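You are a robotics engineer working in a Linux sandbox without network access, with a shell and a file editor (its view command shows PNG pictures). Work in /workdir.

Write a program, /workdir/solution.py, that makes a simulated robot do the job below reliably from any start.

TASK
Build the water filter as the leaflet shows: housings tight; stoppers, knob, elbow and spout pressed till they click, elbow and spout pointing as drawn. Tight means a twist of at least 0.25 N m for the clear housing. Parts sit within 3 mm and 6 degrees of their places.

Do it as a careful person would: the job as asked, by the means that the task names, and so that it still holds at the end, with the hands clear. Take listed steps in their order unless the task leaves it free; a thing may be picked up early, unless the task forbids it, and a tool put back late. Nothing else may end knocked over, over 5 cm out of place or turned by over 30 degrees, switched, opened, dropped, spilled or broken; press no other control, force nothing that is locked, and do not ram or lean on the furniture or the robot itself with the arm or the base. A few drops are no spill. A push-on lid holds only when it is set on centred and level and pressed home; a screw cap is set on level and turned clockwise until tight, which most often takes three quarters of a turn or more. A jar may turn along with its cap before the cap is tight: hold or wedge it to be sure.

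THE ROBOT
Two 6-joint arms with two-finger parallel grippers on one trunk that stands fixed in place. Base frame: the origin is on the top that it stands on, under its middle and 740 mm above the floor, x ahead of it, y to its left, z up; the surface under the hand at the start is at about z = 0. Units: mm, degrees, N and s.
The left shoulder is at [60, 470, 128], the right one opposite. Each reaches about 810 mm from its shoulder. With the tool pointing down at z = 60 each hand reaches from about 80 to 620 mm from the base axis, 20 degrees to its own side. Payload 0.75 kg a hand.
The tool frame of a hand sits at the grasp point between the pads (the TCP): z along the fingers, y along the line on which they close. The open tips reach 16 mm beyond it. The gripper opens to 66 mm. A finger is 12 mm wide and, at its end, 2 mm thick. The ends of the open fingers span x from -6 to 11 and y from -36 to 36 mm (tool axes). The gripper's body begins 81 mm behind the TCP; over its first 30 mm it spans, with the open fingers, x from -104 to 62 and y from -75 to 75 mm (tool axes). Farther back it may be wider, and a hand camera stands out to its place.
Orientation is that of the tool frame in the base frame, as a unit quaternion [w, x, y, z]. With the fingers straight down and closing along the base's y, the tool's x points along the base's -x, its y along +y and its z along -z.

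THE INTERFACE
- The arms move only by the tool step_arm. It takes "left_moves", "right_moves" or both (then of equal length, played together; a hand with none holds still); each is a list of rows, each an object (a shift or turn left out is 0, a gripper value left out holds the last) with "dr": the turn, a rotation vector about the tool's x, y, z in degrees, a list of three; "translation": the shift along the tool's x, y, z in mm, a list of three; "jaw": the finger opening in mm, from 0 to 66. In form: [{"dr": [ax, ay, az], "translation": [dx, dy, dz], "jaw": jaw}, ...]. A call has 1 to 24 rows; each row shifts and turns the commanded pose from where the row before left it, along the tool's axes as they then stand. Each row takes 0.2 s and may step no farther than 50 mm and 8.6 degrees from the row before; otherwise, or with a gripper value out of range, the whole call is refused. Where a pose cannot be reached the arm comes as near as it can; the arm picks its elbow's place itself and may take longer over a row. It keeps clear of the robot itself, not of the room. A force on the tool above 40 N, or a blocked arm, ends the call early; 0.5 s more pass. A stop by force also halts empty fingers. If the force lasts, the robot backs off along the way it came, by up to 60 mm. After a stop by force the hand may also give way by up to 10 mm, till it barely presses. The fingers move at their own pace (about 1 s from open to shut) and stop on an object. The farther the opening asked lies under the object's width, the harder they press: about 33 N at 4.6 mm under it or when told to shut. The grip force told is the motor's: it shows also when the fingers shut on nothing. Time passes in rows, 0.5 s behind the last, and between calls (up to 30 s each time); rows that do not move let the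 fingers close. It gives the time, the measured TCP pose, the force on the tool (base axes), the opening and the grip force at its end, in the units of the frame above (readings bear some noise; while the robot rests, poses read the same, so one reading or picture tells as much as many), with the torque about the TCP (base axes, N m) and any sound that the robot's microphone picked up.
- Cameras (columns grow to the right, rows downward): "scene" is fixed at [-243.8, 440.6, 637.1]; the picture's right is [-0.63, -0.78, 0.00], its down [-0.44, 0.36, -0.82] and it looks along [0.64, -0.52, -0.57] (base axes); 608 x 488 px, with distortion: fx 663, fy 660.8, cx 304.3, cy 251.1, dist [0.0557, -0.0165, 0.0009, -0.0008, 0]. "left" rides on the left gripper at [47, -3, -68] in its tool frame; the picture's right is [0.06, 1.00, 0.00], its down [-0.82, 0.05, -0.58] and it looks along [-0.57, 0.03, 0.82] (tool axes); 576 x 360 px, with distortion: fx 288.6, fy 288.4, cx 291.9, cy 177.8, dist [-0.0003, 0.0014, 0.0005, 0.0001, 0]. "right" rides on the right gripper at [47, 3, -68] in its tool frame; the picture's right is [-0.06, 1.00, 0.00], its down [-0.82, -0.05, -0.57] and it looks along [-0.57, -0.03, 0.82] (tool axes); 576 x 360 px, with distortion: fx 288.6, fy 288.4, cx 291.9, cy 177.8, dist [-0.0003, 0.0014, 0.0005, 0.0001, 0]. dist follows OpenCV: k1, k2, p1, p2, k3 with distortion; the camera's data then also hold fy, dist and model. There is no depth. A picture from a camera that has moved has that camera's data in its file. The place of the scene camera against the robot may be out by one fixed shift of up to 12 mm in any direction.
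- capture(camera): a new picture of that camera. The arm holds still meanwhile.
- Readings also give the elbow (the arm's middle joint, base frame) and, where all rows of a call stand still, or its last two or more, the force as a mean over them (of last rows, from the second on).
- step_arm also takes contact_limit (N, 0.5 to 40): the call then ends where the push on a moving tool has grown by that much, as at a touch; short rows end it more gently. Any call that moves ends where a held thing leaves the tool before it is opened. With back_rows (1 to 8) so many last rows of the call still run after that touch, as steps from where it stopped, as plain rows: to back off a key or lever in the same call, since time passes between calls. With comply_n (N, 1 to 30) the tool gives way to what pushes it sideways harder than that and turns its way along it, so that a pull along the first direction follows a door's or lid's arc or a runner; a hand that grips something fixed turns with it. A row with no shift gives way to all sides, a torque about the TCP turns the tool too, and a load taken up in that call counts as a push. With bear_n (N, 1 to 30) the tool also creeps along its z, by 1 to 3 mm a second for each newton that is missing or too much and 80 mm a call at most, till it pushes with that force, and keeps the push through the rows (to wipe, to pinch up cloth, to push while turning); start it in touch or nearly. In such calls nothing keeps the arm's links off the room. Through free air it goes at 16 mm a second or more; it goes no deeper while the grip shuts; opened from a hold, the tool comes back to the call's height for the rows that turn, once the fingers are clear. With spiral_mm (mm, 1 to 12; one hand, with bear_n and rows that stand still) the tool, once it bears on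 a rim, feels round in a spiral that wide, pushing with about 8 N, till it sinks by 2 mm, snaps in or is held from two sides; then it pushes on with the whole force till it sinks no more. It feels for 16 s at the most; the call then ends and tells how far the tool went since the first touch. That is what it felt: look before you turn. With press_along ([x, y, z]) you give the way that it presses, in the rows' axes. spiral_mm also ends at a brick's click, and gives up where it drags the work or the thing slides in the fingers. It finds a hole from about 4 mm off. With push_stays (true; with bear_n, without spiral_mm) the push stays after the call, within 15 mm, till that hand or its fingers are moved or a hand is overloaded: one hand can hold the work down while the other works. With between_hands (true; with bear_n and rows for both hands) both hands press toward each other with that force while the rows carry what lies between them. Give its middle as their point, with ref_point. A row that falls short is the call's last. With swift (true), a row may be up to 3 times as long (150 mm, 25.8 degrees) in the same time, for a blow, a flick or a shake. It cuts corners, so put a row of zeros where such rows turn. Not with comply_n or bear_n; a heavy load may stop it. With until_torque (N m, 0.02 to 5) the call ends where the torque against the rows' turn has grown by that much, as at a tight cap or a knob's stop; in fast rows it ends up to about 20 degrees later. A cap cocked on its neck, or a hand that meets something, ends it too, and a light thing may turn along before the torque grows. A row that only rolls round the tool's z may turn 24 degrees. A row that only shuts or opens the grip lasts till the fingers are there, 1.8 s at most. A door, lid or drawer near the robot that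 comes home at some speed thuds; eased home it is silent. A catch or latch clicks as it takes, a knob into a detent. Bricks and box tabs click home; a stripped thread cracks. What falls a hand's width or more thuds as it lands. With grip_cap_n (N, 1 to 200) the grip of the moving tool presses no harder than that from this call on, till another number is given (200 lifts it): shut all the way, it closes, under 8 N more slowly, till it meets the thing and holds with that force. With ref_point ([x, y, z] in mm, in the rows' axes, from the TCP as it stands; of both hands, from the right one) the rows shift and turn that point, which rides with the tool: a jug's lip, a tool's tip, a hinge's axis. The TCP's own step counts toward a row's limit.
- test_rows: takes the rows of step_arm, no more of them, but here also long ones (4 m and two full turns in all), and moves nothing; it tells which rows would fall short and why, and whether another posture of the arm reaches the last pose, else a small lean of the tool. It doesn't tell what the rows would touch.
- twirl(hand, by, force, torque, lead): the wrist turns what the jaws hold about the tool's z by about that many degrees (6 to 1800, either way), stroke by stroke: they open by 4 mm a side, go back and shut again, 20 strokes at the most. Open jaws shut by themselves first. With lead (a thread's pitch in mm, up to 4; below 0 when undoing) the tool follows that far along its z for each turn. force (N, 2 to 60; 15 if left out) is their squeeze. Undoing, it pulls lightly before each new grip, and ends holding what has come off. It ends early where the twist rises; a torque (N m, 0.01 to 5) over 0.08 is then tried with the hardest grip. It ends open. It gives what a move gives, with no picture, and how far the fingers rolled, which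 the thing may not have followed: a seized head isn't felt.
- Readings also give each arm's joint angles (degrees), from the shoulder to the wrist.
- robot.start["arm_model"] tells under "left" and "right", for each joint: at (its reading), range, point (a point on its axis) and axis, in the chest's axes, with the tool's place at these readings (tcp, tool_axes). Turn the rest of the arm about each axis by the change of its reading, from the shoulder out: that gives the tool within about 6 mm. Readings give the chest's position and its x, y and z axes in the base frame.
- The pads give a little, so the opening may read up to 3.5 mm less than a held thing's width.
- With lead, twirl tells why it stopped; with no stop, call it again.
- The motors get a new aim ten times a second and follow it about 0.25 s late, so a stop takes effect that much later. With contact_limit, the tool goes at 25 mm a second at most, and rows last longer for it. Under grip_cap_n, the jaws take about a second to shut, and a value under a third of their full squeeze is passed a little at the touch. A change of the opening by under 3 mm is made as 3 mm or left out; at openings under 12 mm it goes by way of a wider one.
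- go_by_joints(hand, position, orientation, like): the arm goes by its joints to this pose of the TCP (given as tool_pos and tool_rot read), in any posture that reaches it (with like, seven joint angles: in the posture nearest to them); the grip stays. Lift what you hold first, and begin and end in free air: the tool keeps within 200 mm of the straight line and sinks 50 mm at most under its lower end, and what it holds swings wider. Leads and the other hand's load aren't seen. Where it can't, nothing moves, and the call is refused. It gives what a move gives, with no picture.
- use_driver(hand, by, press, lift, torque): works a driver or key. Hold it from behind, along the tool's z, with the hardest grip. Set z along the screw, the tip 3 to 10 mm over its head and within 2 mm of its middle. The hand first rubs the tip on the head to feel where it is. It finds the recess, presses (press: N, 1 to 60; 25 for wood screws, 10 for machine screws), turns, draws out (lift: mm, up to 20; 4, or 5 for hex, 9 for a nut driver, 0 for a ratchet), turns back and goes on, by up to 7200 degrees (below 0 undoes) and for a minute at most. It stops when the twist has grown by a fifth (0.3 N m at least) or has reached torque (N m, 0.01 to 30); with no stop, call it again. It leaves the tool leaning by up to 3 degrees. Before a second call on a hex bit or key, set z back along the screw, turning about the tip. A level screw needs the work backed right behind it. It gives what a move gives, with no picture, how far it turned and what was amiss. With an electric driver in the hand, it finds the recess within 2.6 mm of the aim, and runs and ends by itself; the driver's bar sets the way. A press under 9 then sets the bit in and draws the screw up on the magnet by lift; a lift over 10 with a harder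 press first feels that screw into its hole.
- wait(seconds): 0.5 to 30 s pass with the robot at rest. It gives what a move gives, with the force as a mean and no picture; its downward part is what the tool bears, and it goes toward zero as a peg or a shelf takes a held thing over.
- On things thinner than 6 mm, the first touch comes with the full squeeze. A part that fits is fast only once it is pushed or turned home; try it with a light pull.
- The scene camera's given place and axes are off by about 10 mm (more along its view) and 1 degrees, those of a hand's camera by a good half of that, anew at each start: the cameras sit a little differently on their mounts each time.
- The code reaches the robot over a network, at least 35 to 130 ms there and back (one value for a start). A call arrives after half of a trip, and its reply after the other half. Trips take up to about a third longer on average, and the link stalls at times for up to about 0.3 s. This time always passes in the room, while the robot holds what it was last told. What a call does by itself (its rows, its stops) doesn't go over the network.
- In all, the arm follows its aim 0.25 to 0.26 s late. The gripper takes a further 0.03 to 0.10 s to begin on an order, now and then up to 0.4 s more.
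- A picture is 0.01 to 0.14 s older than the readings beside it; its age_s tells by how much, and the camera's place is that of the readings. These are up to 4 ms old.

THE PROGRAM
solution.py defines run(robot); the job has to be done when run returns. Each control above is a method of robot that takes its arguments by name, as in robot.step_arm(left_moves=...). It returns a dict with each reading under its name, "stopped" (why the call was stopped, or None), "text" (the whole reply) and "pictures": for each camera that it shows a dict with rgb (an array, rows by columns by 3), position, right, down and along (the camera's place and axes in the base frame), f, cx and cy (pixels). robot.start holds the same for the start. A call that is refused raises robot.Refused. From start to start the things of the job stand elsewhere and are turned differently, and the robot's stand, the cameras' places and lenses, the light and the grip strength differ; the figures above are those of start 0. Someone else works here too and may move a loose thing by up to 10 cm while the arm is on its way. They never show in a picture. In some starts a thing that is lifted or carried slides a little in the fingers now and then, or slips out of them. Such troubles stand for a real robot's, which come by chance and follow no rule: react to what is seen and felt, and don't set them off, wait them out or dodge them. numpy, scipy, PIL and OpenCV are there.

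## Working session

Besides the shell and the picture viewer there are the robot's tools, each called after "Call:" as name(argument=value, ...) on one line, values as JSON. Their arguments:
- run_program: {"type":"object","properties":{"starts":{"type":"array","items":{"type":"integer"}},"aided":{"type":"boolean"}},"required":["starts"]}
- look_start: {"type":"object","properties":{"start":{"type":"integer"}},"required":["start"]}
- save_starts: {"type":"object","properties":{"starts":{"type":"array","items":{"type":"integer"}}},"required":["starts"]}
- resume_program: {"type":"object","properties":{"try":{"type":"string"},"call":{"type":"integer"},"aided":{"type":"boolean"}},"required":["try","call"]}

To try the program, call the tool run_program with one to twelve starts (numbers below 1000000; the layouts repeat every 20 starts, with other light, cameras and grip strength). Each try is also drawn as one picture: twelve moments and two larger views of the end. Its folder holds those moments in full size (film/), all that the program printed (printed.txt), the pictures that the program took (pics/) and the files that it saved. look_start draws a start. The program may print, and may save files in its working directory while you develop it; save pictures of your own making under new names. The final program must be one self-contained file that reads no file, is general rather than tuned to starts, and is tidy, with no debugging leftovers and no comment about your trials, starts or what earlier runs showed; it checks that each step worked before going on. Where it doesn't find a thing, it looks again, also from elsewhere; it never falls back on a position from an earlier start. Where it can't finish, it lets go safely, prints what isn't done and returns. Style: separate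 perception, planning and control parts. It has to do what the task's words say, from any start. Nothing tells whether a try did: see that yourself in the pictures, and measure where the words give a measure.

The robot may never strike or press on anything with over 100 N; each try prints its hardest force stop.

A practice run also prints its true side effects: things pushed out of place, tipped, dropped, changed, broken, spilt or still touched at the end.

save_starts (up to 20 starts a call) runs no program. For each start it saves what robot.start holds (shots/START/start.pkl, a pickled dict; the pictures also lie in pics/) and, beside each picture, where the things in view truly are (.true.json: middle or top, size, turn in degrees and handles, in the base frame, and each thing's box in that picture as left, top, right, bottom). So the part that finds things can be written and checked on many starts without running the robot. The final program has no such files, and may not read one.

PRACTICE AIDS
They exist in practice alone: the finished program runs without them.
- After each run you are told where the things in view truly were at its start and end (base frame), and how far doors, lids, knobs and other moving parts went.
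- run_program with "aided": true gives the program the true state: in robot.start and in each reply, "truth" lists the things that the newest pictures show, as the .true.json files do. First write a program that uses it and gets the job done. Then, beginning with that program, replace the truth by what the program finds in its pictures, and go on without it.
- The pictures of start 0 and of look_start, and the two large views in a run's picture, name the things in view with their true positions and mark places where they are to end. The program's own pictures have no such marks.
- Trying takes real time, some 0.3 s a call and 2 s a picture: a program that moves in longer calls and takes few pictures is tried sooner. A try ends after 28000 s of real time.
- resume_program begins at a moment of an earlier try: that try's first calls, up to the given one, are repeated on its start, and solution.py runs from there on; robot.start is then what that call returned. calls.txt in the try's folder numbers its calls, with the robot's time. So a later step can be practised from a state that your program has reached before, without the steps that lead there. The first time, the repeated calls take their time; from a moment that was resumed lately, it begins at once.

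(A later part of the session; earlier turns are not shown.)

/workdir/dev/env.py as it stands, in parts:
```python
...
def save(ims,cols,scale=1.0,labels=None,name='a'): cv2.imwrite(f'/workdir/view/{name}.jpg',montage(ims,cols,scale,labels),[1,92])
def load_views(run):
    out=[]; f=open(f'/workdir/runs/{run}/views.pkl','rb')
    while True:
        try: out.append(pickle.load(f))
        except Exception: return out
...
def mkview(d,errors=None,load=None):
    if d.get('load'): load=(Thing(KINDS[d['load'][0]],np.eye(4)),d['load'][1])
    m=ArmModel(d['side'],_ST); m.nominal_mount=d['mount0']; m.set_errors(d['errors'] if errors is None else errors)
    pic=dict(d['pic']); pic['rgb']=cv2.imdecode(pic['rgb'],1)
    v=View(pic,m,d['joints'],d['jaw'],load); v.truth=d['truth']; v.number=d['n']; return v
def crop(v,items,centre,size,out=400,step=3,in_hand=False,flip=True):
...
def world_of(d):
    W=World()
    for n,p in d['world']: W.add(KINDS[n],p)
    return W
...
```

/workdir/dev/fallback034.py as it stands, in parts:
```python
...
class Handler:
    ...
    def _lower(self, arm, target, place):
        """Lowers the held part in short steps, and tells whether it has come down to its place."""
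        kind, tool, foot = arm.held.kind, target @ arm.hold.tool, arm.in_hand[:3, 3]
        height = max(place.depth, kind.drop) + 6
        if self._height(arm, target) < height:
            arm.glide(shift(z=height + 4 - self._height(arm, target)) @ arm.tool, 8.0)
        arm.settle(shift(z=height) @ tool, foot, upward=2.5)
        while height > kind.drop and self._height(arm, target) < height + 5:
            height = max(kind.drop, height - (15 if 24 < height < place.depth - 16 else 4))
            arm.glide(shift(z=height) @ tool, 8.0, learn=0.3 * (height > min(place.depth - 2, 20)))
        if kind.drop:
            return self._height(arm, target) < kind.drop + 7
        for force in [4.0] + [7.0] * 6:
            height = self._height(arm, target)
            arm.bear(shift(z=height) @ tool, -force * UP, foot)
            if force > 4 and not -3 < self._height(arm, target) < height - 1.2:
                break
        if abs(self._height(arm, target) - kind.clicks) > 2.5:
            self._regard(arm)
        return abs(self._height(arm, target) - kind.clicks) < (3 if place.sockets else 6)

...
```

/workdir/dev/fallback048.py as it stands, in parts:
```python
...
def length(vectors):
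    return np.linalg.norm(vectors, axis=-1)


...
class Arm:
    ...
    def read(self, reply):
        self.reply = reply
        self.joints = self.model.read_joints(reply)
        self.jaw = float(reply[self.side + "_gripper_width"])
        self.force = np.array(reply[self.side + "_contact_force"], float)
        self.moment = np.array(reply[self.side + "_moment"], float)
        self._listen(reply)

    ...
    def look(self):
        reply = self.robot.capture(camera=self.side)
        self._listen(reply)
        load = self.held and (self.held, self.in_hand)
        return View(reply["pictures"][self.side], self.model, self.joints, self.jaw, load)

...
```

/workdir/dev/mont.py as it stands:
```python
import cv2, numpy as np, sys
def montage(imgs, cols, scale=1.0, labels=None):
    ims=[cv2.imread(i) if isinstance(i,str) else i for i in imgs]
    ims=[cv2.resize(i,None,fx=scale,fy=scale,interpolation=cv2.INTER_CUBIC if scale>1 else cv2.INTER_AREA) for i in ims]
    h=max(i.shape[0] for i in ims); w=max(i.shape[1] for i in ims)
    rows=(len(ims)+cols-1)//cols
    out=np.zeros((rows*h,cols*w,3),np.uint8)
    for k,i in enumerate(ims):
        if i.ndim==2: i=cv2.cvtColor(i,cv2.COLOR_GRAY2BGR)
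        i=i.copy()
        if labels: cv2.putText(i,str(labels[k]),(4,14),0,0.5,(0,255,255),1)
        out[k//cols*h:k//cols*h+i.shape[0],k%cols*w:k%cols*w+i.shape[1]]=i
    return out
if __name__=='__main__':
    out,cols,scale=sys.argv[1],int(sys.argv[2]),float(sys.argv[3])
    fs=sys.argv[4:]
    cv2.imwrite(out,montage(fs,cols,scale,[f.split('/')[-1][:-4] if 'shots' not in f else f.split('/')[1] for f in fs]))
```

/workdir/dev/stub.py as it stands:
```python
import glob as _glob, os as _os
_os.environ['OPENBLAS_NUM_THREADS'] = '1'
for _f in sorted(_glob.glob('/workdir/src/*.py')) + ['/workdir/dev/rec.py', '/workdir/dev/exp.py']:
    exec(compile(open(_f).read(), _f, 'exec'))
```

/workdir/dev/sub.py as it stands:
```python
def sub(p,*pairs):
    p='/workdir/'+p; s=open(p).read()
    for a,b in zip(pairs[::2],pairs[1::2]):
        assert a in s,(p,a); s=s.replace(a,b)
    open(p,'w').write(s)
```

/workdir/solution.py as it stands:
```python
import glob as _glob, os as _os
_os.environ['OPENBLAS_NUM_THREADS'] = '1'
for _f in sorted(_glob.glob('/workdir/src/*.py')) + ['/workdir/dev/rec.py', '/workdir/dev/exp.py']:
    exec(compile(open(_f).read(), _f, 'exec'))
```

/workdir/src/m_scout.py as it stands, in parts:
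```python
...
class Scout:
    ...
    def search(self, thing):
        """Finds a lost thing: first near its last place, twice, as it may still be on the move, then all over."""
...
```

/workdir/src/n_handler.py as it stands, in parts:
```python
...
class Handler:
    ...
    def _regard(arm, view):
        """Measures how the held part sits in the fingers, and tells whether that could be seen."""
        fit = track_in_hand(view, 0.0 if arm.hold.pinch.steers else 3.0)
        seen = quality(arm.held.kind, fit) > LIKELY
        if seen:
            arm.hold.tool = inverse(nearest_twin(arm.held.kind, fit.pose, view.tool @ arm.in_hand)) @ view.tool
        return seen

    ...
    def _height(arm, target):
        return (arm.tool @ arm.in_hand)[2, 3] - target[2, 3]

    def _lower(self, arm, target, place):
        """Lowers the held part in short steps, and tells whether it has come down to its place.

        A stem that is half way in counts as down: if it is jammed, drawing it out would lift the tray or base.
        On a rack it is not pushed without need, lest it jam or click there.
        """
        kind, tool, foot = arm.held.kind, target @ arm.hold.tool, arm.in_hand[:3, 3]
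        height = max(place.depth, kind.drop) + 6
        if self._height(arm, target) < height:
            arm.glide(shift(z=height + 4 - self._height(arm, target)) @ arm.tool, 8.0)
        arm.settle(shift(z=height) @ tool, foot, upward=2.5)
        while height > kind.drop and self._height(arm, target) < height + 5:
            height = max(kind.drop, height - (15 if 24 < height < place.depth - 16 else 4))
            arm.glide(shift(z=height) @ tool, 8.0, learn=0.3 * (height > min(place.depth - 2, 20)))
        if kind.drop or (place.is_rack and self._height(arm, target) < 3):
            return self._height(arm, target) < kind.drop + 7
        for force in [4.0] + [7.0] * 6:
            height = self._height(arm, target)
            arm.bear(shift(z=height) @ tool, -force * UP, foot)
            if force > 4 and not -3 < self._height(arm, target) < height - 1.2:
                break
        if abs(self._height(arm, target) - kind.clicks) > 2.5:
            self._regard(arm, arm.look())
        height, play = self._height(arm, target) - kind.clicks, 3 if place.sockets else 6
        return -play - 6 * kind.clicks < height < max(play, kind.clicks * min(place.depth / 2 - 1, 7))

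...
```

```bash
cd /workdir && cat > /tmp/e.py <<'E'
exec(open('/workdir/dev/sub.py').read())
sub('src/n_handler.py','''        if kind.drop or (place.is_rack and self._height(arm, target) < 3):
            return self._height(arm, target) < kind.drop + 7
''','''        if kind.drop:
            return self._height(arm, target) < kind.drop + 7
        if place.is_rack and self._height(arm, target) < 3:
            self._regard(arm, arm.look())
            return length((arm.tool @ arm.in_hand - target)[:3, 3]) < 7
''')
E
python3 /tmp/e.py; tail -n 40 dev/exp_drop.py dev/exp_spout.py dev/exp_late.py; grep -h "left the tool" runs/0{3[2-9],4,5}*/log.txt | wc -l; for f in runs/0{3[2-9],4,5}*/log.txt; do grep -A1 "left the tool" $f | grep FAILURE | sed "s|^|$(dirname $f) |" | cut -c1-150; done
```

```text
==> dev/exp_drop.py <==
# practice only: lets parts fall on purpose, to exercise the search and the regrasps
_travel = Rig.travel; _DROPPED = set(); _RNG = np.random.default_rng()
def _dropping(self, arm, joints):
    t = arm.held
    if t and t not in _DROPPED and _sys._getframe(1).f_code.co_name == 'put' and _RNG.random() < P_DROP:
        _DROPPED.add(t)
        stop = Router(self.world, arm.model, arm.balls, t).route(arm.goal, joints)[0]
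        way = length((stop - arm.goal) * (9, 7, 6, 3, 4, 1.8))
        arm.follow([arm.goal + (stop - arm.goal) * min(1, _RNG.uniform(0, 1) ** 2 * 350 / way)], 40.0)
        arm.held = None; t.pose = arm.tool @ arm.in_hand; log('DROP', pstr(t))
        arm.set_jaw(min(66, arm.jaw + 14))
        t.pose[2, 3] -= apply(t.pose, t.kind.skin)[:, 2].min()
        raise Lost(t)
    return _travel(self, arm, joints)
Rig.travel = _dropping

==> dev/exp_spout.py <==
_build = Job.build
def _late(job):
    W = job.world
    for kind, seat in job.open_steps[3]: W.add(kind, W.base.pose @ seat @ shift(z=-9)).mounted = True
    del job.open_steps[:5]
    _build(job); job.scout.examine(W.base)
Job.build = _late
_take = Handler.take; _RNG = np.random.default_rng()
def _askew_take(self, move):
    arm = _take(self, move); a = _RNG.choice([-7, 0, 7]); arm.hold.tool = turn(z=a) @ arm.hold.tool; log('ASKEW', a); return arm
Handler.take = _askew_take

==> dev/exp_late.py <==
_build = Job.build
def _late(job):
    for kind, seat in job.open_steps[3]: job.world.add(kind, job.world.base.pose @ seat @ shift(z=-9)).mounted = True
    del job.open_steps[:4]
    _build(job)
Job.build = _late
26
runs/032_start30 [115] FAILURE Lost('the ring is not where it was') ['_bring', 'put', 'travel', 'follow', 'drive', 'send']
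runs/032_start30 [749] FAILURE Lost('the ring is not where it was') ['_bring', 'put', 'travel', 'follow', 'drive', 'send']
runs/032_start30 [861] FAILURE Lost('the ring is not where it was') ['_bring', 'put', '_lower', 'glide', 'follow', 'drive', 'send']
runs/032_start34 [432] FAILURE Lost('the housing is not where it was') ['_bring', 'put', 'travel', 'follow', 'drive', 'send']
runs/032_start38 [266] FAILURE Lost('the orange cartridge is not where it was') ['_bring', 'put', 'travel', 'follow', 'drive', 'send']
runs/033_start39 [452] FAILURE Lost('the spout is not where it was') ['_bring', 'take', 'glide', 'follow', 'drive', 'send']
runs/036_start23 [880] FAILURE Lost('the spout is not where it was') ['_bring', '_askew_put', 'put', 'travel', 'follow', 'drive', 'send']
runs/039_start30 [463] FAILURE Lost('the spout is not where it was') ['_bring', '_askew_put', 'put', 'travel', 'follow', 'drive', 'send']
runs/040_start90 [62] FAILURE Lost('the ring is not where it was') ['_bring', 'put', 'travel', 'follow', 'drive', 'send']
runs/040_start94 [363] FAILURE Lost('the housing is not where it was') ['_bring', 'put', 'travel', 'follow', 'drive', 'send']
```

```bash
cd /workdir && (head -7 dev/exp_spout.py; cat dev/exp_drop.py; echo "P_DROP=1; MAX_CALLS=650") > dev/exp.py && cp dev/stub.py solution.py
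```

```text
(no output)
```

Call:
run_program(starts=[121,122,123,126,129,131,132,140], aided=true)

```text
start 121: the program ran to its end; ended at 364 s after 164 calls; force stops 0; side effects: none; picture: runs/051_start121/film.png
truly, at the start (base frame, mm): filter base middle [269.0, -112.0, 33.0], turned 153.0 degrees; seal ring middle [259.0, 275.0, 14.0], turned -90.0 degrees; sediment cartridge middle [435.0, 106.0, 49.0], turned -90.0 degrees; seal ring middle [258.0, 191.0, 14.0], turned -90.0 degrees; carbon cartridge middle [436.0, 274.0, 49.0], turned -90.0 degrees; seal ring middle [258.0, 107.0, 14.0], turned -90.0 degrees; ceramic cartridge middle [435.0, 190.0, 49.0], turned -90.0 degrees; drip catcher middle [258.0, -471.0, 14.0], turned -170.0 degrees; green stopper middle [356.0, 275.0, 13.0], turned -90.0 degrees; clear housing middle [443.0, -363.0, 72.0], turned -90.0 degrees; green stopper middle [375.0, 224.0, 13.0], turned 143.0 degrees; clear housing middle [443.0, -447.0, 72.0], turned -90.0 degrees; green stopper middle [341.0, 146.0, 13.0], turned 38.0 degrees; clear housing middle [442.0, -531.0, 72.0], turned -90.0 degrees; inlet elbow middle [379.0, -332.0, 14.0], turned -55.0 degrees; valve knob middle [294.0, -376.0, 13.0], turned -105.0 degrees
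truly, at the end (base frame, mm): filter base middle [269.0, -112.0, 33.0], turned 153.0 degrees; seal ring middle [259.0, 275.0, 14.0], turned -90.0 degrees; sediment cartridge middle [435.0, 106.0, 49.0], turned -90.0 degrees; seal ring middle [258.0, 191.0, 14.0], turned -90.0 degrees; carbon cartridge middle [436.0, 274.0, 49.0], turned -90.0 degrees; seal ring middle [258.0, 107.0, 14.0], turned -90.0 degrees; ceramic cartridge middle [435.0, 190.0, 49.0], turned -90.0 degrees; drip catcher middle [255.0, -468.0, 14.0], turned -171.0 degrees; green stopper middle [356.0, 275.0, 13.0], turned -90.0 degrees; clear housing middle [442.0, -362.0, 72.0], turned -91.0 degrees; clear housing middle [441.0, -446.0, 72.0], turned -91.0 degrees; green stopper middle [341.0, 146.0, 13.0], turned 38.0 degrees; clear housing middle [439.0, -530.0, 72.0], turned -91.0 degrees; inlet elbow middle [379.0, -331.0, 14.0], turned -56.0 degrees; valve knob middle [293.0, -374.0, 13.0], turned -106.0 degrees; spout middle [221.0, -37.0, 110.0], turned 154.0 degrees

start 122: the program ran to its end; ended at 937 s after 316 calls; force stops 0; side effects: none; picture: runs/051_start122/film.png
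truly, at the start (base frame, mm): filter base middle [378.0, -106.0, 33.0], turned 3.0 degrees; seal ring middle [303.0, 331.0, 14.0], turned -87.0 degrees; sediment cartridge middle [488.0, 172.0, 49.0], turned -87.0 degrees; seal ring middle [307.0, 247.0, 14.0], turned -87.0 degrees; carbon cartridge middle [480.0, 340.0, 49.0], turned -87.0 degrees; seal ring middle [311.0, 163.0, 14.0], turned -87.0 degrees; ceramic cartridge middle [484.0, 256.0, 49.0], turned -87.0 degrees; drip catcher middle [309.0, -410.0, 14.0], turned -17.0 degrees; green stopper middle [400.0, 336.0, 13.0], turned -87.0 degrees; clear housing middle [496.0, -316.0, 72.0], turned -90.0 degrees; green stopper middle [320.0, 98.0, 12.0], turned -175.0 degrees; clear housing middle [496.0, -400.0, 72.0], turned -90.0 degrees; green stopper middle [428.0, 227.0, 13.0], turned -122.0 degrees; clear housing middle [496.0, -484.0, 72.0], turned -90.0 degrees; inlet elbow middle [423.0, -283.0, 14.0], turned -17.0 degrees; valve knob middle [313.0, -325.0, 13.0], turned -90.0 degrees
truly, at the end (base frame, mm): filter base middle [378.0, -106.0, 33.0], turned 3.0 degrees; seal ring middle [303.0, 331.0, 14.0], turned -87.0 degrees; sediment cartridge middle [488.0, 172.0, 49.0], turned -87.0 degrees; seal ring middle [307.0, 247.0, 14.0], turned -87.0 degrees; carbon cartridge middle [480.0, 340.0, 49.0], turned -87.0 degrees; seal ring middle [311.0, 163.0, 14.0], turned -87.0 degrees; ceramic cartridge middle [484.0, 256.0, 49.0], turned -87.0 degrees; drip catcher middle [309.0, -410.0, 14.0], turned -17.0 degrees; green stopper middle [400.0, 336.0, 13.0], turned -87.0 degrees; clear housing middle [496.0, -316.0, 72.0], turned -90.0 degrees; clear housing middle [497.0, -400.0, 72.0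], turned -90.0 degrees; green stopper middle [428.0, 227.0, 13.0], turned -122.0 degrees; clear housing middle [496.0, -484.0, 72.0], turned -90.0 degrees; inlet elbow middle [423.0, -283.0, 14.0], turned -17.0 degrees; valve knob middle [313.0, -325.0, 13.0], turned -90.0 degrees; spout middle [441.0, -414.0, 37.0], turned -104.0 degrees
Stopped: the spout is lost. Not mounted: spout.

start 123: the program ran to its end; ended at 345 s after 143 calls; force stops 0; side effects: none; picture: runs/051_start123/film.png
truly, at the start (base frame, mm): filter base middle [353.0, -4.0, 33.0], turned 169.0 degrees; seal ring middle [309.0, 391.0, 14.0], turned -90.0 degrees; sediment cartridge middle [485.0, 222.0, 49.0], turned -90.0 degrees; seal ring middle [309.0, 307.0, 14.0], turned -90.0 degrees; carbon cartridge middle [486.0, 390.0, 49.0], turned -90.0 degrees; seal ring middle [308.0, 223.0, 14.0], turned -90.0 degrees; ceramic cartridge middle [486.0, 306.0, 49.0], turned -90.0 degrees; drip catcher middle [323.0, -356.0, 14.0], turned 152.0 degrees; green stopper middle [406.0, 390.0, 13.0], turned -90.0 degrees; clear housing middle [493.0, -261.0, 72.0], turned -90.0 degrees; green stopper middle [415.0, 151.0, 9.0], turned -179.0 degrees; clear housing middle [494.0, -345.0, 72.0], turned -90.0 degrees; green stopper middle [384.0, 335.0, 13.0], turned 139.0 degrees; clear housing middle [494.0, -429.0, 72.0], turned -90.0 degrees; inlet elbow middle [415.0, -293.0, 12.0], turned -52.0 degrees; valve knob middle [352.0, -278.0, 13.0], turned 77.0 degrees
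truly, at the end (base frame, mm): filter base middle [353.0, -4.0, 33.0], turned 169.0 degrees; seal ring middle [309.0, 391.0, 14.0], turned -90.0 degrees; sediment cartridge middle [485.0, 222.0, 49.0], turned -90.0 degrees; seal ring middle [309.0, 307.0, 14.0], turned -90.0 degrees; carbon cartridge middle [486.0, 390.0, 49.0], turned -90.0 degrees; seal ring middle [308.0, 223.0, 14.0], turned -90.0 degrees; ceramic cartridge middle [486.0, 306.0, 49.0], turned -90.0 degrees; drip catcher middle [322.0, -355.0, 14.0], turned 151.0 degrees; green stopper middle [406.0, 390.0, 13.0], turned -90.0 degrees; clear housing middle [493.0, -260.0, 72.0], turned -90.0 degrees; green stopper middle [415.0, 151.0, 9.0], turned -179.0 degrees; clear housing middle [493.0, -344.0, 72.0], turned -90.0 degrees; green stopper middle [384.0, 335.0, 13.0], turned 139.0 degrees; clear housing middle [493.0, -428.0, 72.0], turned -90.0 degrees; inlet elbow middle [414.0, -292.0, 12.0], turned -52.0 degrees; valve knob middle [352.0, -277.0, 13.0], turned 77.0 degrees

start 126: the program ran to its end; ended at 946 s after 322 calls; force stops 0; side effects: none; picture: runs/051_start126/film.png
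truly, at the start (base frame, mm): filter base middle [282.0, -28.0, 33.0], turned 7.0 degrees; seal ring middle [266.0, 374.0, 14.0], turned -90.0 degrees; sediment cartridge middle [443.0, 206.0, 49.0], turned -90.0 degrees; seal ring middle [266.0, 290.0, 14.0], turned -90.0 degrees; carbon cartridge middle [443.0, 374.0, 49.0], turned -90.0 degrees; seal ring middle [266.0, 206.0, 14.0], turned -90.0 degrees; ceramic cartridge middle [443.0, 290.0, 49.0], turned -90.0 degrees; drip catcher middle [285.0, -413.0, 14.0], turned 144.0 degrees; green stopper middle [363.0, 374.0, 13.0], turned -90.0 degrees; clear housing middle [446.0, -266.0, 72.0], turned -90.0 degrees; green stopper middle [363.0, 290.0, 13.0], turned -90.0 degrees; clear housing middle [446.0, -350.0, 72.0], turned -90.0 degrees; green stopper middle [384.0, 225.0, 13.0], turned -143.0 degrees; clear housing middle [446.0, -434.0, 72.0], turned -90.0 degrees; inlet elbow middle [327.0, -292.0, 12.0], turned -113.0 degrees; valve knob middle [298.0, -249.0, 13.0], turned -155.0 degrees
truly, at the end (base frame, mm): filter base middle [282.0, -28.0, 33.0], turned 7.0 degrees; seal ring middle [266.0, 374.0, 14.0], turned -90.0 degrees; sediment cartridge middle [443.0, 206.0, 49.0], turned -90.0 degrees; seal ring middle [266.0, 290.0, 14.0], turned -90.0 degrees; carbon cartridge middle [443.0, 374.0, 49.0], turned -90.0 degrees; seal ring middle [266.0, 206.0, 14.0], turned -90.0 degrees; ceramic cartridge middle [443.0, 290.0, 49.0], turned -90.0 degrees; drip catcher middle [283.0, -412.0, 14.0], turned 143.0 degrees; green stopper middle [363.0, 374.0, 13.0], turned -90.0 degrees; clear housing middle [445.0, -266.0, 72.0], turned -90.0 degrees; green stopper middle [363.0, 290.0, 13.0],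 turned -90.0 degrees; clear housing middle [449.0, -351.0, 74.0], turned -93.0 degrees; green stopper middle [384.0, 225.0, 13.0], turned -143.0 degrees; clear housing middle [444.0, -434.0, 72.0], turned -90.0 degrees; inlet elbow middle [325.0, -292.0, 12.0], turned -114.0 degrees; valve knob middle [297.0, -248.0, 13.0], turned -155.0 degrees
Stopped: the spout is lost. Not mounted: spout.

start 129: the program ran to its end; ended at 957 s after 330 calls; force stops 0; side effects: none; picture: runs/051_start129/film.png
truly, at the start (base frame, mm): filter base middle [326.0, -167.0, 33.0], turned -157.0 degrees; seal ring middle [316.0, 274.0, 14.0], turned -90.0 degrees; sediment cartridge middle [493.0, 106.0, 49.0], turned -90.0 degrees; seal ring middle [316.0, 190.0, 14.0], turned -90.0 degrees; carbon cartridge middle [493.0, 274.0, 49.0], turned -90.0 degrees; seal ring middle [316.0, 106.0, 14.0], turned -90.0 degrees; ceramic cartridge middle [493.0, 190.0, 49.0], turned -90.0 degrees; drip catcher middle [306.0, -509.0, 14.0], turned -130.0 degrees; green stopper middle [413.0, 274.0, 13.0], turned -90.0 degrees; clear housing middle [483.0, -360.0, 72.0], turned -88.0 degrees; green stopper middle [388.0, 72.0, 13.0], turned 80.0 degrees; clear housing middle [485.0, -444.0, 72.0], turned -88.0 degrees; green stopper middle [353.0, 42.0, 9.0], turned -103.0 degrees; clear housing middle [488.0, -528.0, 72.0], turned -88.0 degrees; inlet elbow middle [317.0, -423.0, 12.0], turned 150.0 degrees; valve knob middle [412.0, -365.0, 13.0], turned -83.0 degrees
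truly, at the end (base frame, mm): filter base middle [326.0, -167.0, 33.0], turned -157.0 degrees; seal ring middle [316.0, 274.0, 14.0], turned -90.0 degrees; sediment cartridge middle [493.0, 106.0, 49.0], turned -90.0 degrees; seal ring middle [316.0, 190.0, 14.0], turned -90.0 degrees; carbon cartridge middle [493.0, 274.0, 49.0], turned -90.0 degrees; seal ring middle [316.0, 106.0, 14.0], turned -90.0 degrees; ceramic cartridge middle [493.0, 190.0, 49.0], turned -90.0 degrees; drip catcher middle [305.0, -508.0, 14.0], turned -130.0 degrees; green stopper middle [413.0, 274.0, 13.0], turned -90.0 degrees; clear housing middle [483.0, -359.0, 72.0], turned -91.0 degrees; green stopper middle [388.0, 72.0, 13.0], turned 80.0 degrees; clear housing middle [484.0, -443.0, 72.0], turned -89.0 degrees; green stopper middle [353.0, 42.0, 9.0], turned -103.0 degrees; clear housing middle [486.0, -527.0, 72.0], turned -89.0 degrees; inlet elbow middle [316.0, -421.0, 12.0], turned 150.0 degrees; valve knob middle [411.0, -364.0, 13.0], turned -84.0 degrees
Stopped: the spout is lost. Not mounted: spout.

start 131: the program ran to its end; ended at 373 s after 99 calls; force stops 0; side effects: none; picture: runs/051_start131/film.png
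truly, at the start (base frame, mm): filter base middle [293.0, 7.0, 33.0], turned 26.0 degrees; seal ring middle [266.0, 374.0, 14.0], turned -90.0 degrees; sediment cartridge middle [443.0, 206.0, 49.0], turned -90.0 degrees; seal ring middle [266.0, 290.0, 14.0], turned -90.0 degrees; carbon cartridge middle [443.0, 374.0, 49.0], turned -90.0 degrees; seal ring middle [266.0, 206.0, 14.0], turned -90.0 degrees; ceramic cartridge middle [443.0, 290.0, 49.0], turned -90.0 degrees; drip catcher middle [263.0, -390.0, 14.0], turned -90.0 degrees; green stopper middle [363.0, 374.0, 13.0], turned -90.0 degrees; clear housing middle [446.0, -266.0, 72.0], turned -90.0 degrees; green stopper middle [334.0, 327.0, 13.0], turned 64.0 degrees; clear housing middle [446.0, -350.0, 72.0], turned -90.0 degrees; green stopper middle [331.0, 231.0, 13.0], turned -13.0 degrees; clear housing middle [446.0, -434.0, 72.0], turned -90.0 degrees; inlet elbow middle [353.0, -245.0, 12.0], turned 6.0 degrees; valve knob middle [298.0, -312.0, 13.0], turned 121.0 degrees
truly, at the end (base frame, mm): filter base middle [293.0, 7.0, 33.0], turned 26.0 degrees; seal ring middle [266.0, 374.0, 14.0], turned -90.0 degrees; sediment cartridge middle [443.0, 206.0, 49.0], turned -90.0 degrees; seal ring middle [266.0, 290.0, 14.0], turned -90.0 degrees; carbon cartridge middle [443.0, 374.0, 49.0], turned -90.0 degrees; seal ring middle [266.0, 206.0, 14.0], turned -90.0 degrees; ceramic cartridge middle [443.0, 290.0, 49.0], turned -90.0 degrees; drip catcher middle [260.0, -389.0, 14.0], turned -91.0 degrees; green stopper middle [363.0, 374.0, 13.0], turned -90.0 degrees; clear housing middle [444.0, -267.0, 72.0], turned -91.0 degrees; green stopper middle [334.0, 327.0, 13.0], turned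 64.0 degrees; clear housing middle [446.0, -350.0, 72.0], turned -90.0 degrees; green stopper middle [331.0, 231.0, 13.0], turned -13.0 degrees; clear housing middle [442.0, -435.0, 72.0], turned -91.0 degrees; inlet elbow middle [351.0, -245.0, 12.0], turned 5.0 degrees; valve knob middle [296.0, -311.0, 13.0], turned 121.0 degrees
Stopped: no grasp brings the spout to its seat. Not mounted: spout.

start 132: the program ran to its end; ended at 370 s after 99 calls; force stops 0; side effects: none; picture: runs/051_start132/film.png
truly, at the start (base frame, mm): filter base middle [294.0, -51.0, 33.0], turned 171.0 degrees; seal ring middle [261.0, 313.0, 14.0], turned -89.0 degrees; sediment cartridge middle [441.0, 149.0, 49.0], turned -89.0 degrees; seal ring middle [263.0, 229.0, 14.0], turned -89.0 degrees; carbon cartridge middle [438.0, 317.0, 49.0], turned -89.0 degrees; seal ring middle [265.0, 145.0, 14.0], turned -89.0 degrees; ceramic cartridge middle [440.0, 233.0, 49.0], turned -89.0 degrees; drip catcher middle [294.0, -450.0, 14.0], turned 178.0 degrees; green stopper middle [358.0, 315.0, 13.0], turned -89.0 degrees; clear housing middle [446.0, -316.0, 72.0], turned -90.0 degrees; green stopper middle [321.0, 130.0, 13.0], turned -132.0 degrees; clear housing middle [446.0, -400.0, 72.0], turned -90.0 degrees; green stopper middle [388.0, 112.0, 13.0], turned -64.0 degrees; clear housing middle [446.0, -484.0, 72.0], turned -90.0 degrees; inlet elbow middle [366.0, -329.0, 12.0], turned 77.0 degrees; valve knob middle [255.0, -384.0, 13.0], turned 126.0 degrees
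truly, at the end (base frame, mm): filter base middle [294.0, -51.0, 33.0], turned 171.0 degrees; seal ring middle [261.0, 313.0, 14.0], turned -89.0 degrees; sediment cartridge middle [441.0, 149.0, 49.0], turned -89.0 degrees; seal ring middle [263.0, 229.0, 14.0], turned -89.0 degrees; carbon cartridge middle [438.0, 317.0, 49.0], turned -89.0 degrees; seal ring middle [265.0, 145.0, 14.0], turned -89.0 degrees; ceramic cartridge middle [440.0, 233.0, 49.0], turned -89.0 degrees; drip catcher middle [294.0, -450.0, 14.0], turned 178.0 degrees; green stopper middle [358.0, 315.0, 13.0], turned -89.0 degrees; clear housing middle [446.0, -316.0, 72.0], turned -90.0 degrees; green stopper middle [321.0, 130.0, 13.0], turned -132.0 degrees; clear housing middle [459.0, -399.0, 72.0], turned -101.0 degrees; green stopper middle [388.0, 112.0, 13.0], turned -64.0 degrees; clear housing middle [446.0, -484.0, 72.0], turned -90.0 degrees; inlet elbow middle [365.0, -318.0, 12.0], turned 51.0 degrees; valve knob middle [255.0, -384.0, 13.0], turned 125.0 degrees
Stopped: no grasp brings the spout to its seat. Not mounted: spout.

start 140: the program ran to its end; ended at 545 s after 231 calls; force stops 0; side effects: none; picture: runs/051_start140/film.png
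truly, at the start (base frame, mm): filter base middle [365.0, -134.0, 33.0], turned 110.0 degrees; seal ring middle [316.0, 274.0, 14.0], turned -90.0 degrees; sediment cartridge middle [493.0, 106.0, 49.0], turned -90.0 degrees; seal ring middle [316.0, 190.0, 14.0], turned -90.0 degrees; carbon cartridge middle [493.0, 274.0, 49.0], turned -90.0 degrees; seal ring middle [316.0, 106.0, 14.0], turned -90.0 degrees; ceramic cartridge middle [493.0, 190.0, 49.0], turned -90.0 degrees; drip catcher middle [354.0, -493.0, 14.0], turned -111.0 degrees; green stopper middle [413.0, 274.0, 13.0], turned -90.0 degrees; clear housing middle [496.0, -366.0, 72.0], turned -90.0 degrees; green stopper middle [379.0, 174.0, 13.0], turned -43.0 degrees; clear housing middle [496.0, -450.0, 72.0], turned -90.0 degrees; green stopper middle [402.0, 233.0, 13.0], turned 163.0 degrees; clear housing middle [496.0, -534.0, 72.0], turned -90.0 degrees; inlet elbow middle [383.0, -362.0, 12.0], turned 178.0 degrees; valve knob middle [313.0, -375.0, 13.0], turned -90.0 degrees
truly, at the end (base frame, mm): filter base middle [365.0, -134.0, 33.0], turned 110.0 degrees; seal ring middle [316.0, 274.0, 14.0], turned -90.0 degrees; sediment cartridge middle [493.0, 106.0, 49.0], turned -90.0 degrees; seal ring middle [316.0, 190.0, 14.0], turned -90.0 degrees; carbon cartridge middle [493.0, 274.0, 49.0], turned -90.0 degrees; seal ring middle [316.0, 106.0, 14.0], turned -90.0 degrees; ceramic cartridge middle [493.0, 190.0, 49.0], turned -90.0 degrees; drip catcher middle [351.0, -495.0, 14.0], turned -111.0 degrees; green stopper middle [413.0, 274.0, 13.0], turned -90.0 degrees; clear housing middle [493.0, -368.0, 72.0], turned -90.0 degrees; green stopper middle [379.0, 174.0, 13.0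], turned -43.0 degrees; clear housing middle [493.0, -452.0, 72.0], turned -90.0 degrees; green stopper middle [402.0, 233.0, 13.0], turned 163.0 degrees; clear housing middle [493.0, -536.0, 72.0], turned -90.0 degrees; inlet elbow middle [380.0, -364.0, 12.0], turned 179.0 degrees; valve knob middle [308.0, -374.0, 13.0], turned -89.0 degrees
```

```bash
cd /workdir; for s in 121 122 123 126 129 131 132 140; do echo "== $s"; grep "FAILURE\|BLOCKED\|UNSURE\|EXAMINE\|POKE\|DROP\|END\|GIVE\|MOVE" runs/051_start$s/log.txt | cut -c1-150 | head -9; done; cat > /tmp/a.py <<'E'
exec(open('/workdir/dev/env.py').read())
import re
ims=[]
for s in (122,126,129,131,132):
    V=load_views(f'051_start{s}'); c=int(re.search(r'\[(\d+)\] DROP',open(f'runs/051_start{s}/log.txt').read())[1])
    for d in [d for d in V if d['call']>c][:3]:
        W=world_of(d); ims.append(crop(mkview(d),[],W.all(SPOUT)[0].middle*(1,1,0)+(0,0,20),380,400))
save(ims,3)
E
python3 /tmp/a.py
```

```text
== 121
[49] MOVE spout [ 364.2 -491.    78.1] y-90 t3 right w9 lean10 cost6.5 -> [187.3 -19.5  34.3] d16.0,16.0 119s
[60] DROP spout [ 364.7 -488.2  113.1] y-89 t3
[61] FAILURE Lost('the spout is not where it was') ['_bring', 'put', '_dropping']
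[76] EXAMINE True spout [ 367.  -482.7   85. ] y-85 t11 
[82] EXAMINE True right tray [ 351.7 -445.8    6.5] y180 t0 
[82] MOVE spout [ 367.  -482.7   85. ] y-85 t11 right w9 lean20 cost6.9 -> [187.3 -19.5  34.3] d4.0,16.0 223s
[107]   lower BLOCKED [-1.3  2.2 17.7] f [-1.1 -5.3  8.9]
[156] EXAMINE True spout [224.4 -38.3 109. ] y155 t0 
[163] EXAMINE True base [ 273.1 -111.2   33.5] y-26 t0 TRUE [ 269. -112.   33.] y153.0 t0
== 122
[49] MOVE spout [ 413.2 -443.8   78.4] y-90 t4 right w9 lean20 cost6.8 -> [ 500.8 -143.2   34.6] d16.0,16.0 122s
[60] DROP spout [ 411.3 -443.9  233.7] y-88 t4
[61] FAILURE Lost('the spout is not where it was') ['_bring', 'put', '_dropping']
[80] EXAMINE False spout [ 312.7 -370.5    9.4] y175 t92 
[92] EXAMINE False spout [ 305.1 -453.2    9.4] y-175 t92 
[104] EXAMINE False spout [ 423.  -262.    82.6] y-180 t3 
[117] EXAMINE False spout [ 396.6 -495.2   77.8] y55 t0 
[123] EXAMINE False spout [ 380.8 -519.6   77.1] y1 t2 
[138] EXAMINE False spout [ 721.6 -583.5   74.2] y-2 t4 
== 123
[48] MOVE spout [ 408.8 -392.5   78.9] y-90 t3 right w9 lean30 cost8.6 -> [246.4  60.   34.3] d16.0,16.0 120s
[59] DROP spout [ 407.8 -390.9  175.6] y-89 t4
[60] FAILURE Lost('the spout is not where it was') ['_bring', 'put', '_dropping']
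[73] EXAMINE True spout [ 408.  -389.3   83.7] y-89 t6 
[79] EXAMINE True right tray [ 395.4 -349.8    6.5] y-180 t0 
[79] MOVE spout [ 408.  -389.3   83.7] y-89 t6 right w9 lean20 cost7.9 -> [246.4  60.   34.3] d8.0,16.0 219s
[134] EXAMINE True spout [286.6  52.3 108.7] y169 t1 TRUE [287.  54. 110.] y170.0 t0
[142] EXAMINE True base [353.4  -6.6  33.5] y-11 t0 TRUE [353.  -4.  33.] y169.0 t0
[143] END 345s cpu 113s views 44
== 126
[49] MOVE spout [ 354.5 -394.    79.4] y-90 t3 right w9 lean20 cost6.8 -> [398.5 -57.4  34.6] d16.0,16.0 119s
[60] DROP spout [ 357.  -392.4  129.4] y-89 t4
[61] FAILURE Lost('the spout is not where it was') ['_bring', 'put', '_dropping']
[81] EXAMINE False spout [359.  -70.  104.9] y-19 t5 
[93] EXAMINE False spout [ 397.4 -472.7   77.5] y1 t2 
[108] EXAMINE False spout [ 471.3 -239.    78.6] y177 t7 
[115] EXAMINE False spout [ 355.  -379.6   67. ] y-95 t11 
[127] EXAMINE False spout [ 308.6 -465.9   89.1] y46 t11 
[139] EXAMINE False spout [ 314.8 -471.3   80.2] y144 t5 
== 129
[49] MOVE spout [ 402.  -490.7   78.4] y-89 t3 right w9 lean10 cost6.4 -> [ 200.4 -172.    34.4] d16.0,16.0 118s
[59] DROP spout [ 416.4 -402.7  146. ] y-99 t4
[60] FAILURE Lost('the spout is not where it was') ['_bring', 'put', '_dropping']
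[76] EXAMINE False spout [ 515.7 -241.5   10.6] y-1 t89 
[91] EXAMINE False spout [ 515.  -240.2   10.1] y0 t91 
[106] EXAMINE False spout [ 302.9 -249.3  123.3] y-157 t9 
[112] EXAMINE False spout [ 349.  -232.3  106.6] y23 t2 
[128] EXAMINE False spout [ 516.2 -387.    79.2] y-87 t5 
[134] EXAMINE False spout [ 413.  -414.6   86.9] y57 t5 
== 131
[48] MOVE spout [ 360.4 -398.1   78.8] y-90 t4 right w9 lean30 cost8.2 -> [415.4  14.8  34.6] d16.0,16.0 117s
[58] DROP spout [ 361.3 -397.2  116.9] y-90 t4
[59] FAILURE Lost('the spout is not where it was') ['_bring', 'put', '_dropping']
[73] EXAMINE True spout [ 362.7 -405.4   10.6] y-38 t96 
[80] EXAMINE True right tray [ 344.1 -353.9    6.5] y180 t0 
[80] FAILURE NoWay('no grasp brings the spout to its seat') ['_bring', 'next_move', '_make_room']
[86] EXAMINE True right tray [ 343.8 -354.2    6.5] y180 t0 
[86] FAILURE NoWay('no grasp brings the spout to its seat') ['_bring', 'next_move', '_make_room']
[92] EXAMINE True right tray [ 344.3 -354.2    6.5] y180 t0 
== 132
[49] MOVE spout [ 356.3 -444.9   78.2] y-90 t3 right w9 lean10 cost6.7 -> [180.4  12.3  34.3] d16.0,16.0 117s
[60] DROP spout [ 356.  -444.5  175.2] y-90 t4
[61] FAILURE Lost('the spout is not where it was') ['_bring', 'put', '_dropping']
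[74] EXAMINE True spout [ 367.8 -410.2   19.1] y-36 t99 
[80] EXAMINE True right tray [ 343.8 -400.1    6.5] y180 t0 
[80] FAILURE NoWay('no grasp brings the spout to its seat') ['_bring', 'next_move', '_make_room']
[86] EXAMINE True right tray [ 343.5 -399.9    6.5] y180 t0 
[86] FAILURE NoWay('no grasp brings the spout to its seat') ['_bring', 'next_move', '_make_room']
[92] EXAMINE True right tray [ 343.2 -400.     6.5] y180 t0 
== 140
[49] MOVE spout [ 406.7 -495.9   77.9] y-90 t4 right w9 lean10 cost12.2 -> [367.4  -8.7  38. ] d16.0,16.0 121s
[64] DROP spout [ 404.6 -494.5  237.6] y-92 t4
[65] FAILURE Lost('the spout is not where it was') ['_bring', 'put', '_dropping']
[79] EXAMINE False spout [ 343.5 -466.1    9.4] y-137 t92 
[91] EXAMINE True spout [ 335.  -471.5    9.4] y-157 t92 
[97] EXAMINE True right tray [ 395.2 -451.     6.5] y179 t0 
[97] MOVE spout [ 335.  -471.5    9.4] y-157 t92 right w9 lean50 cost20.3 -> [367.4  -8.7  38. ] d20.0,16.0 278s
[101] FAILURE Failure('the spout has moved') ['_bring', 'take', '_grip']
[109] EXAMINE True spout [ 327.1 -469.5    7.9] y-161 t94 
```

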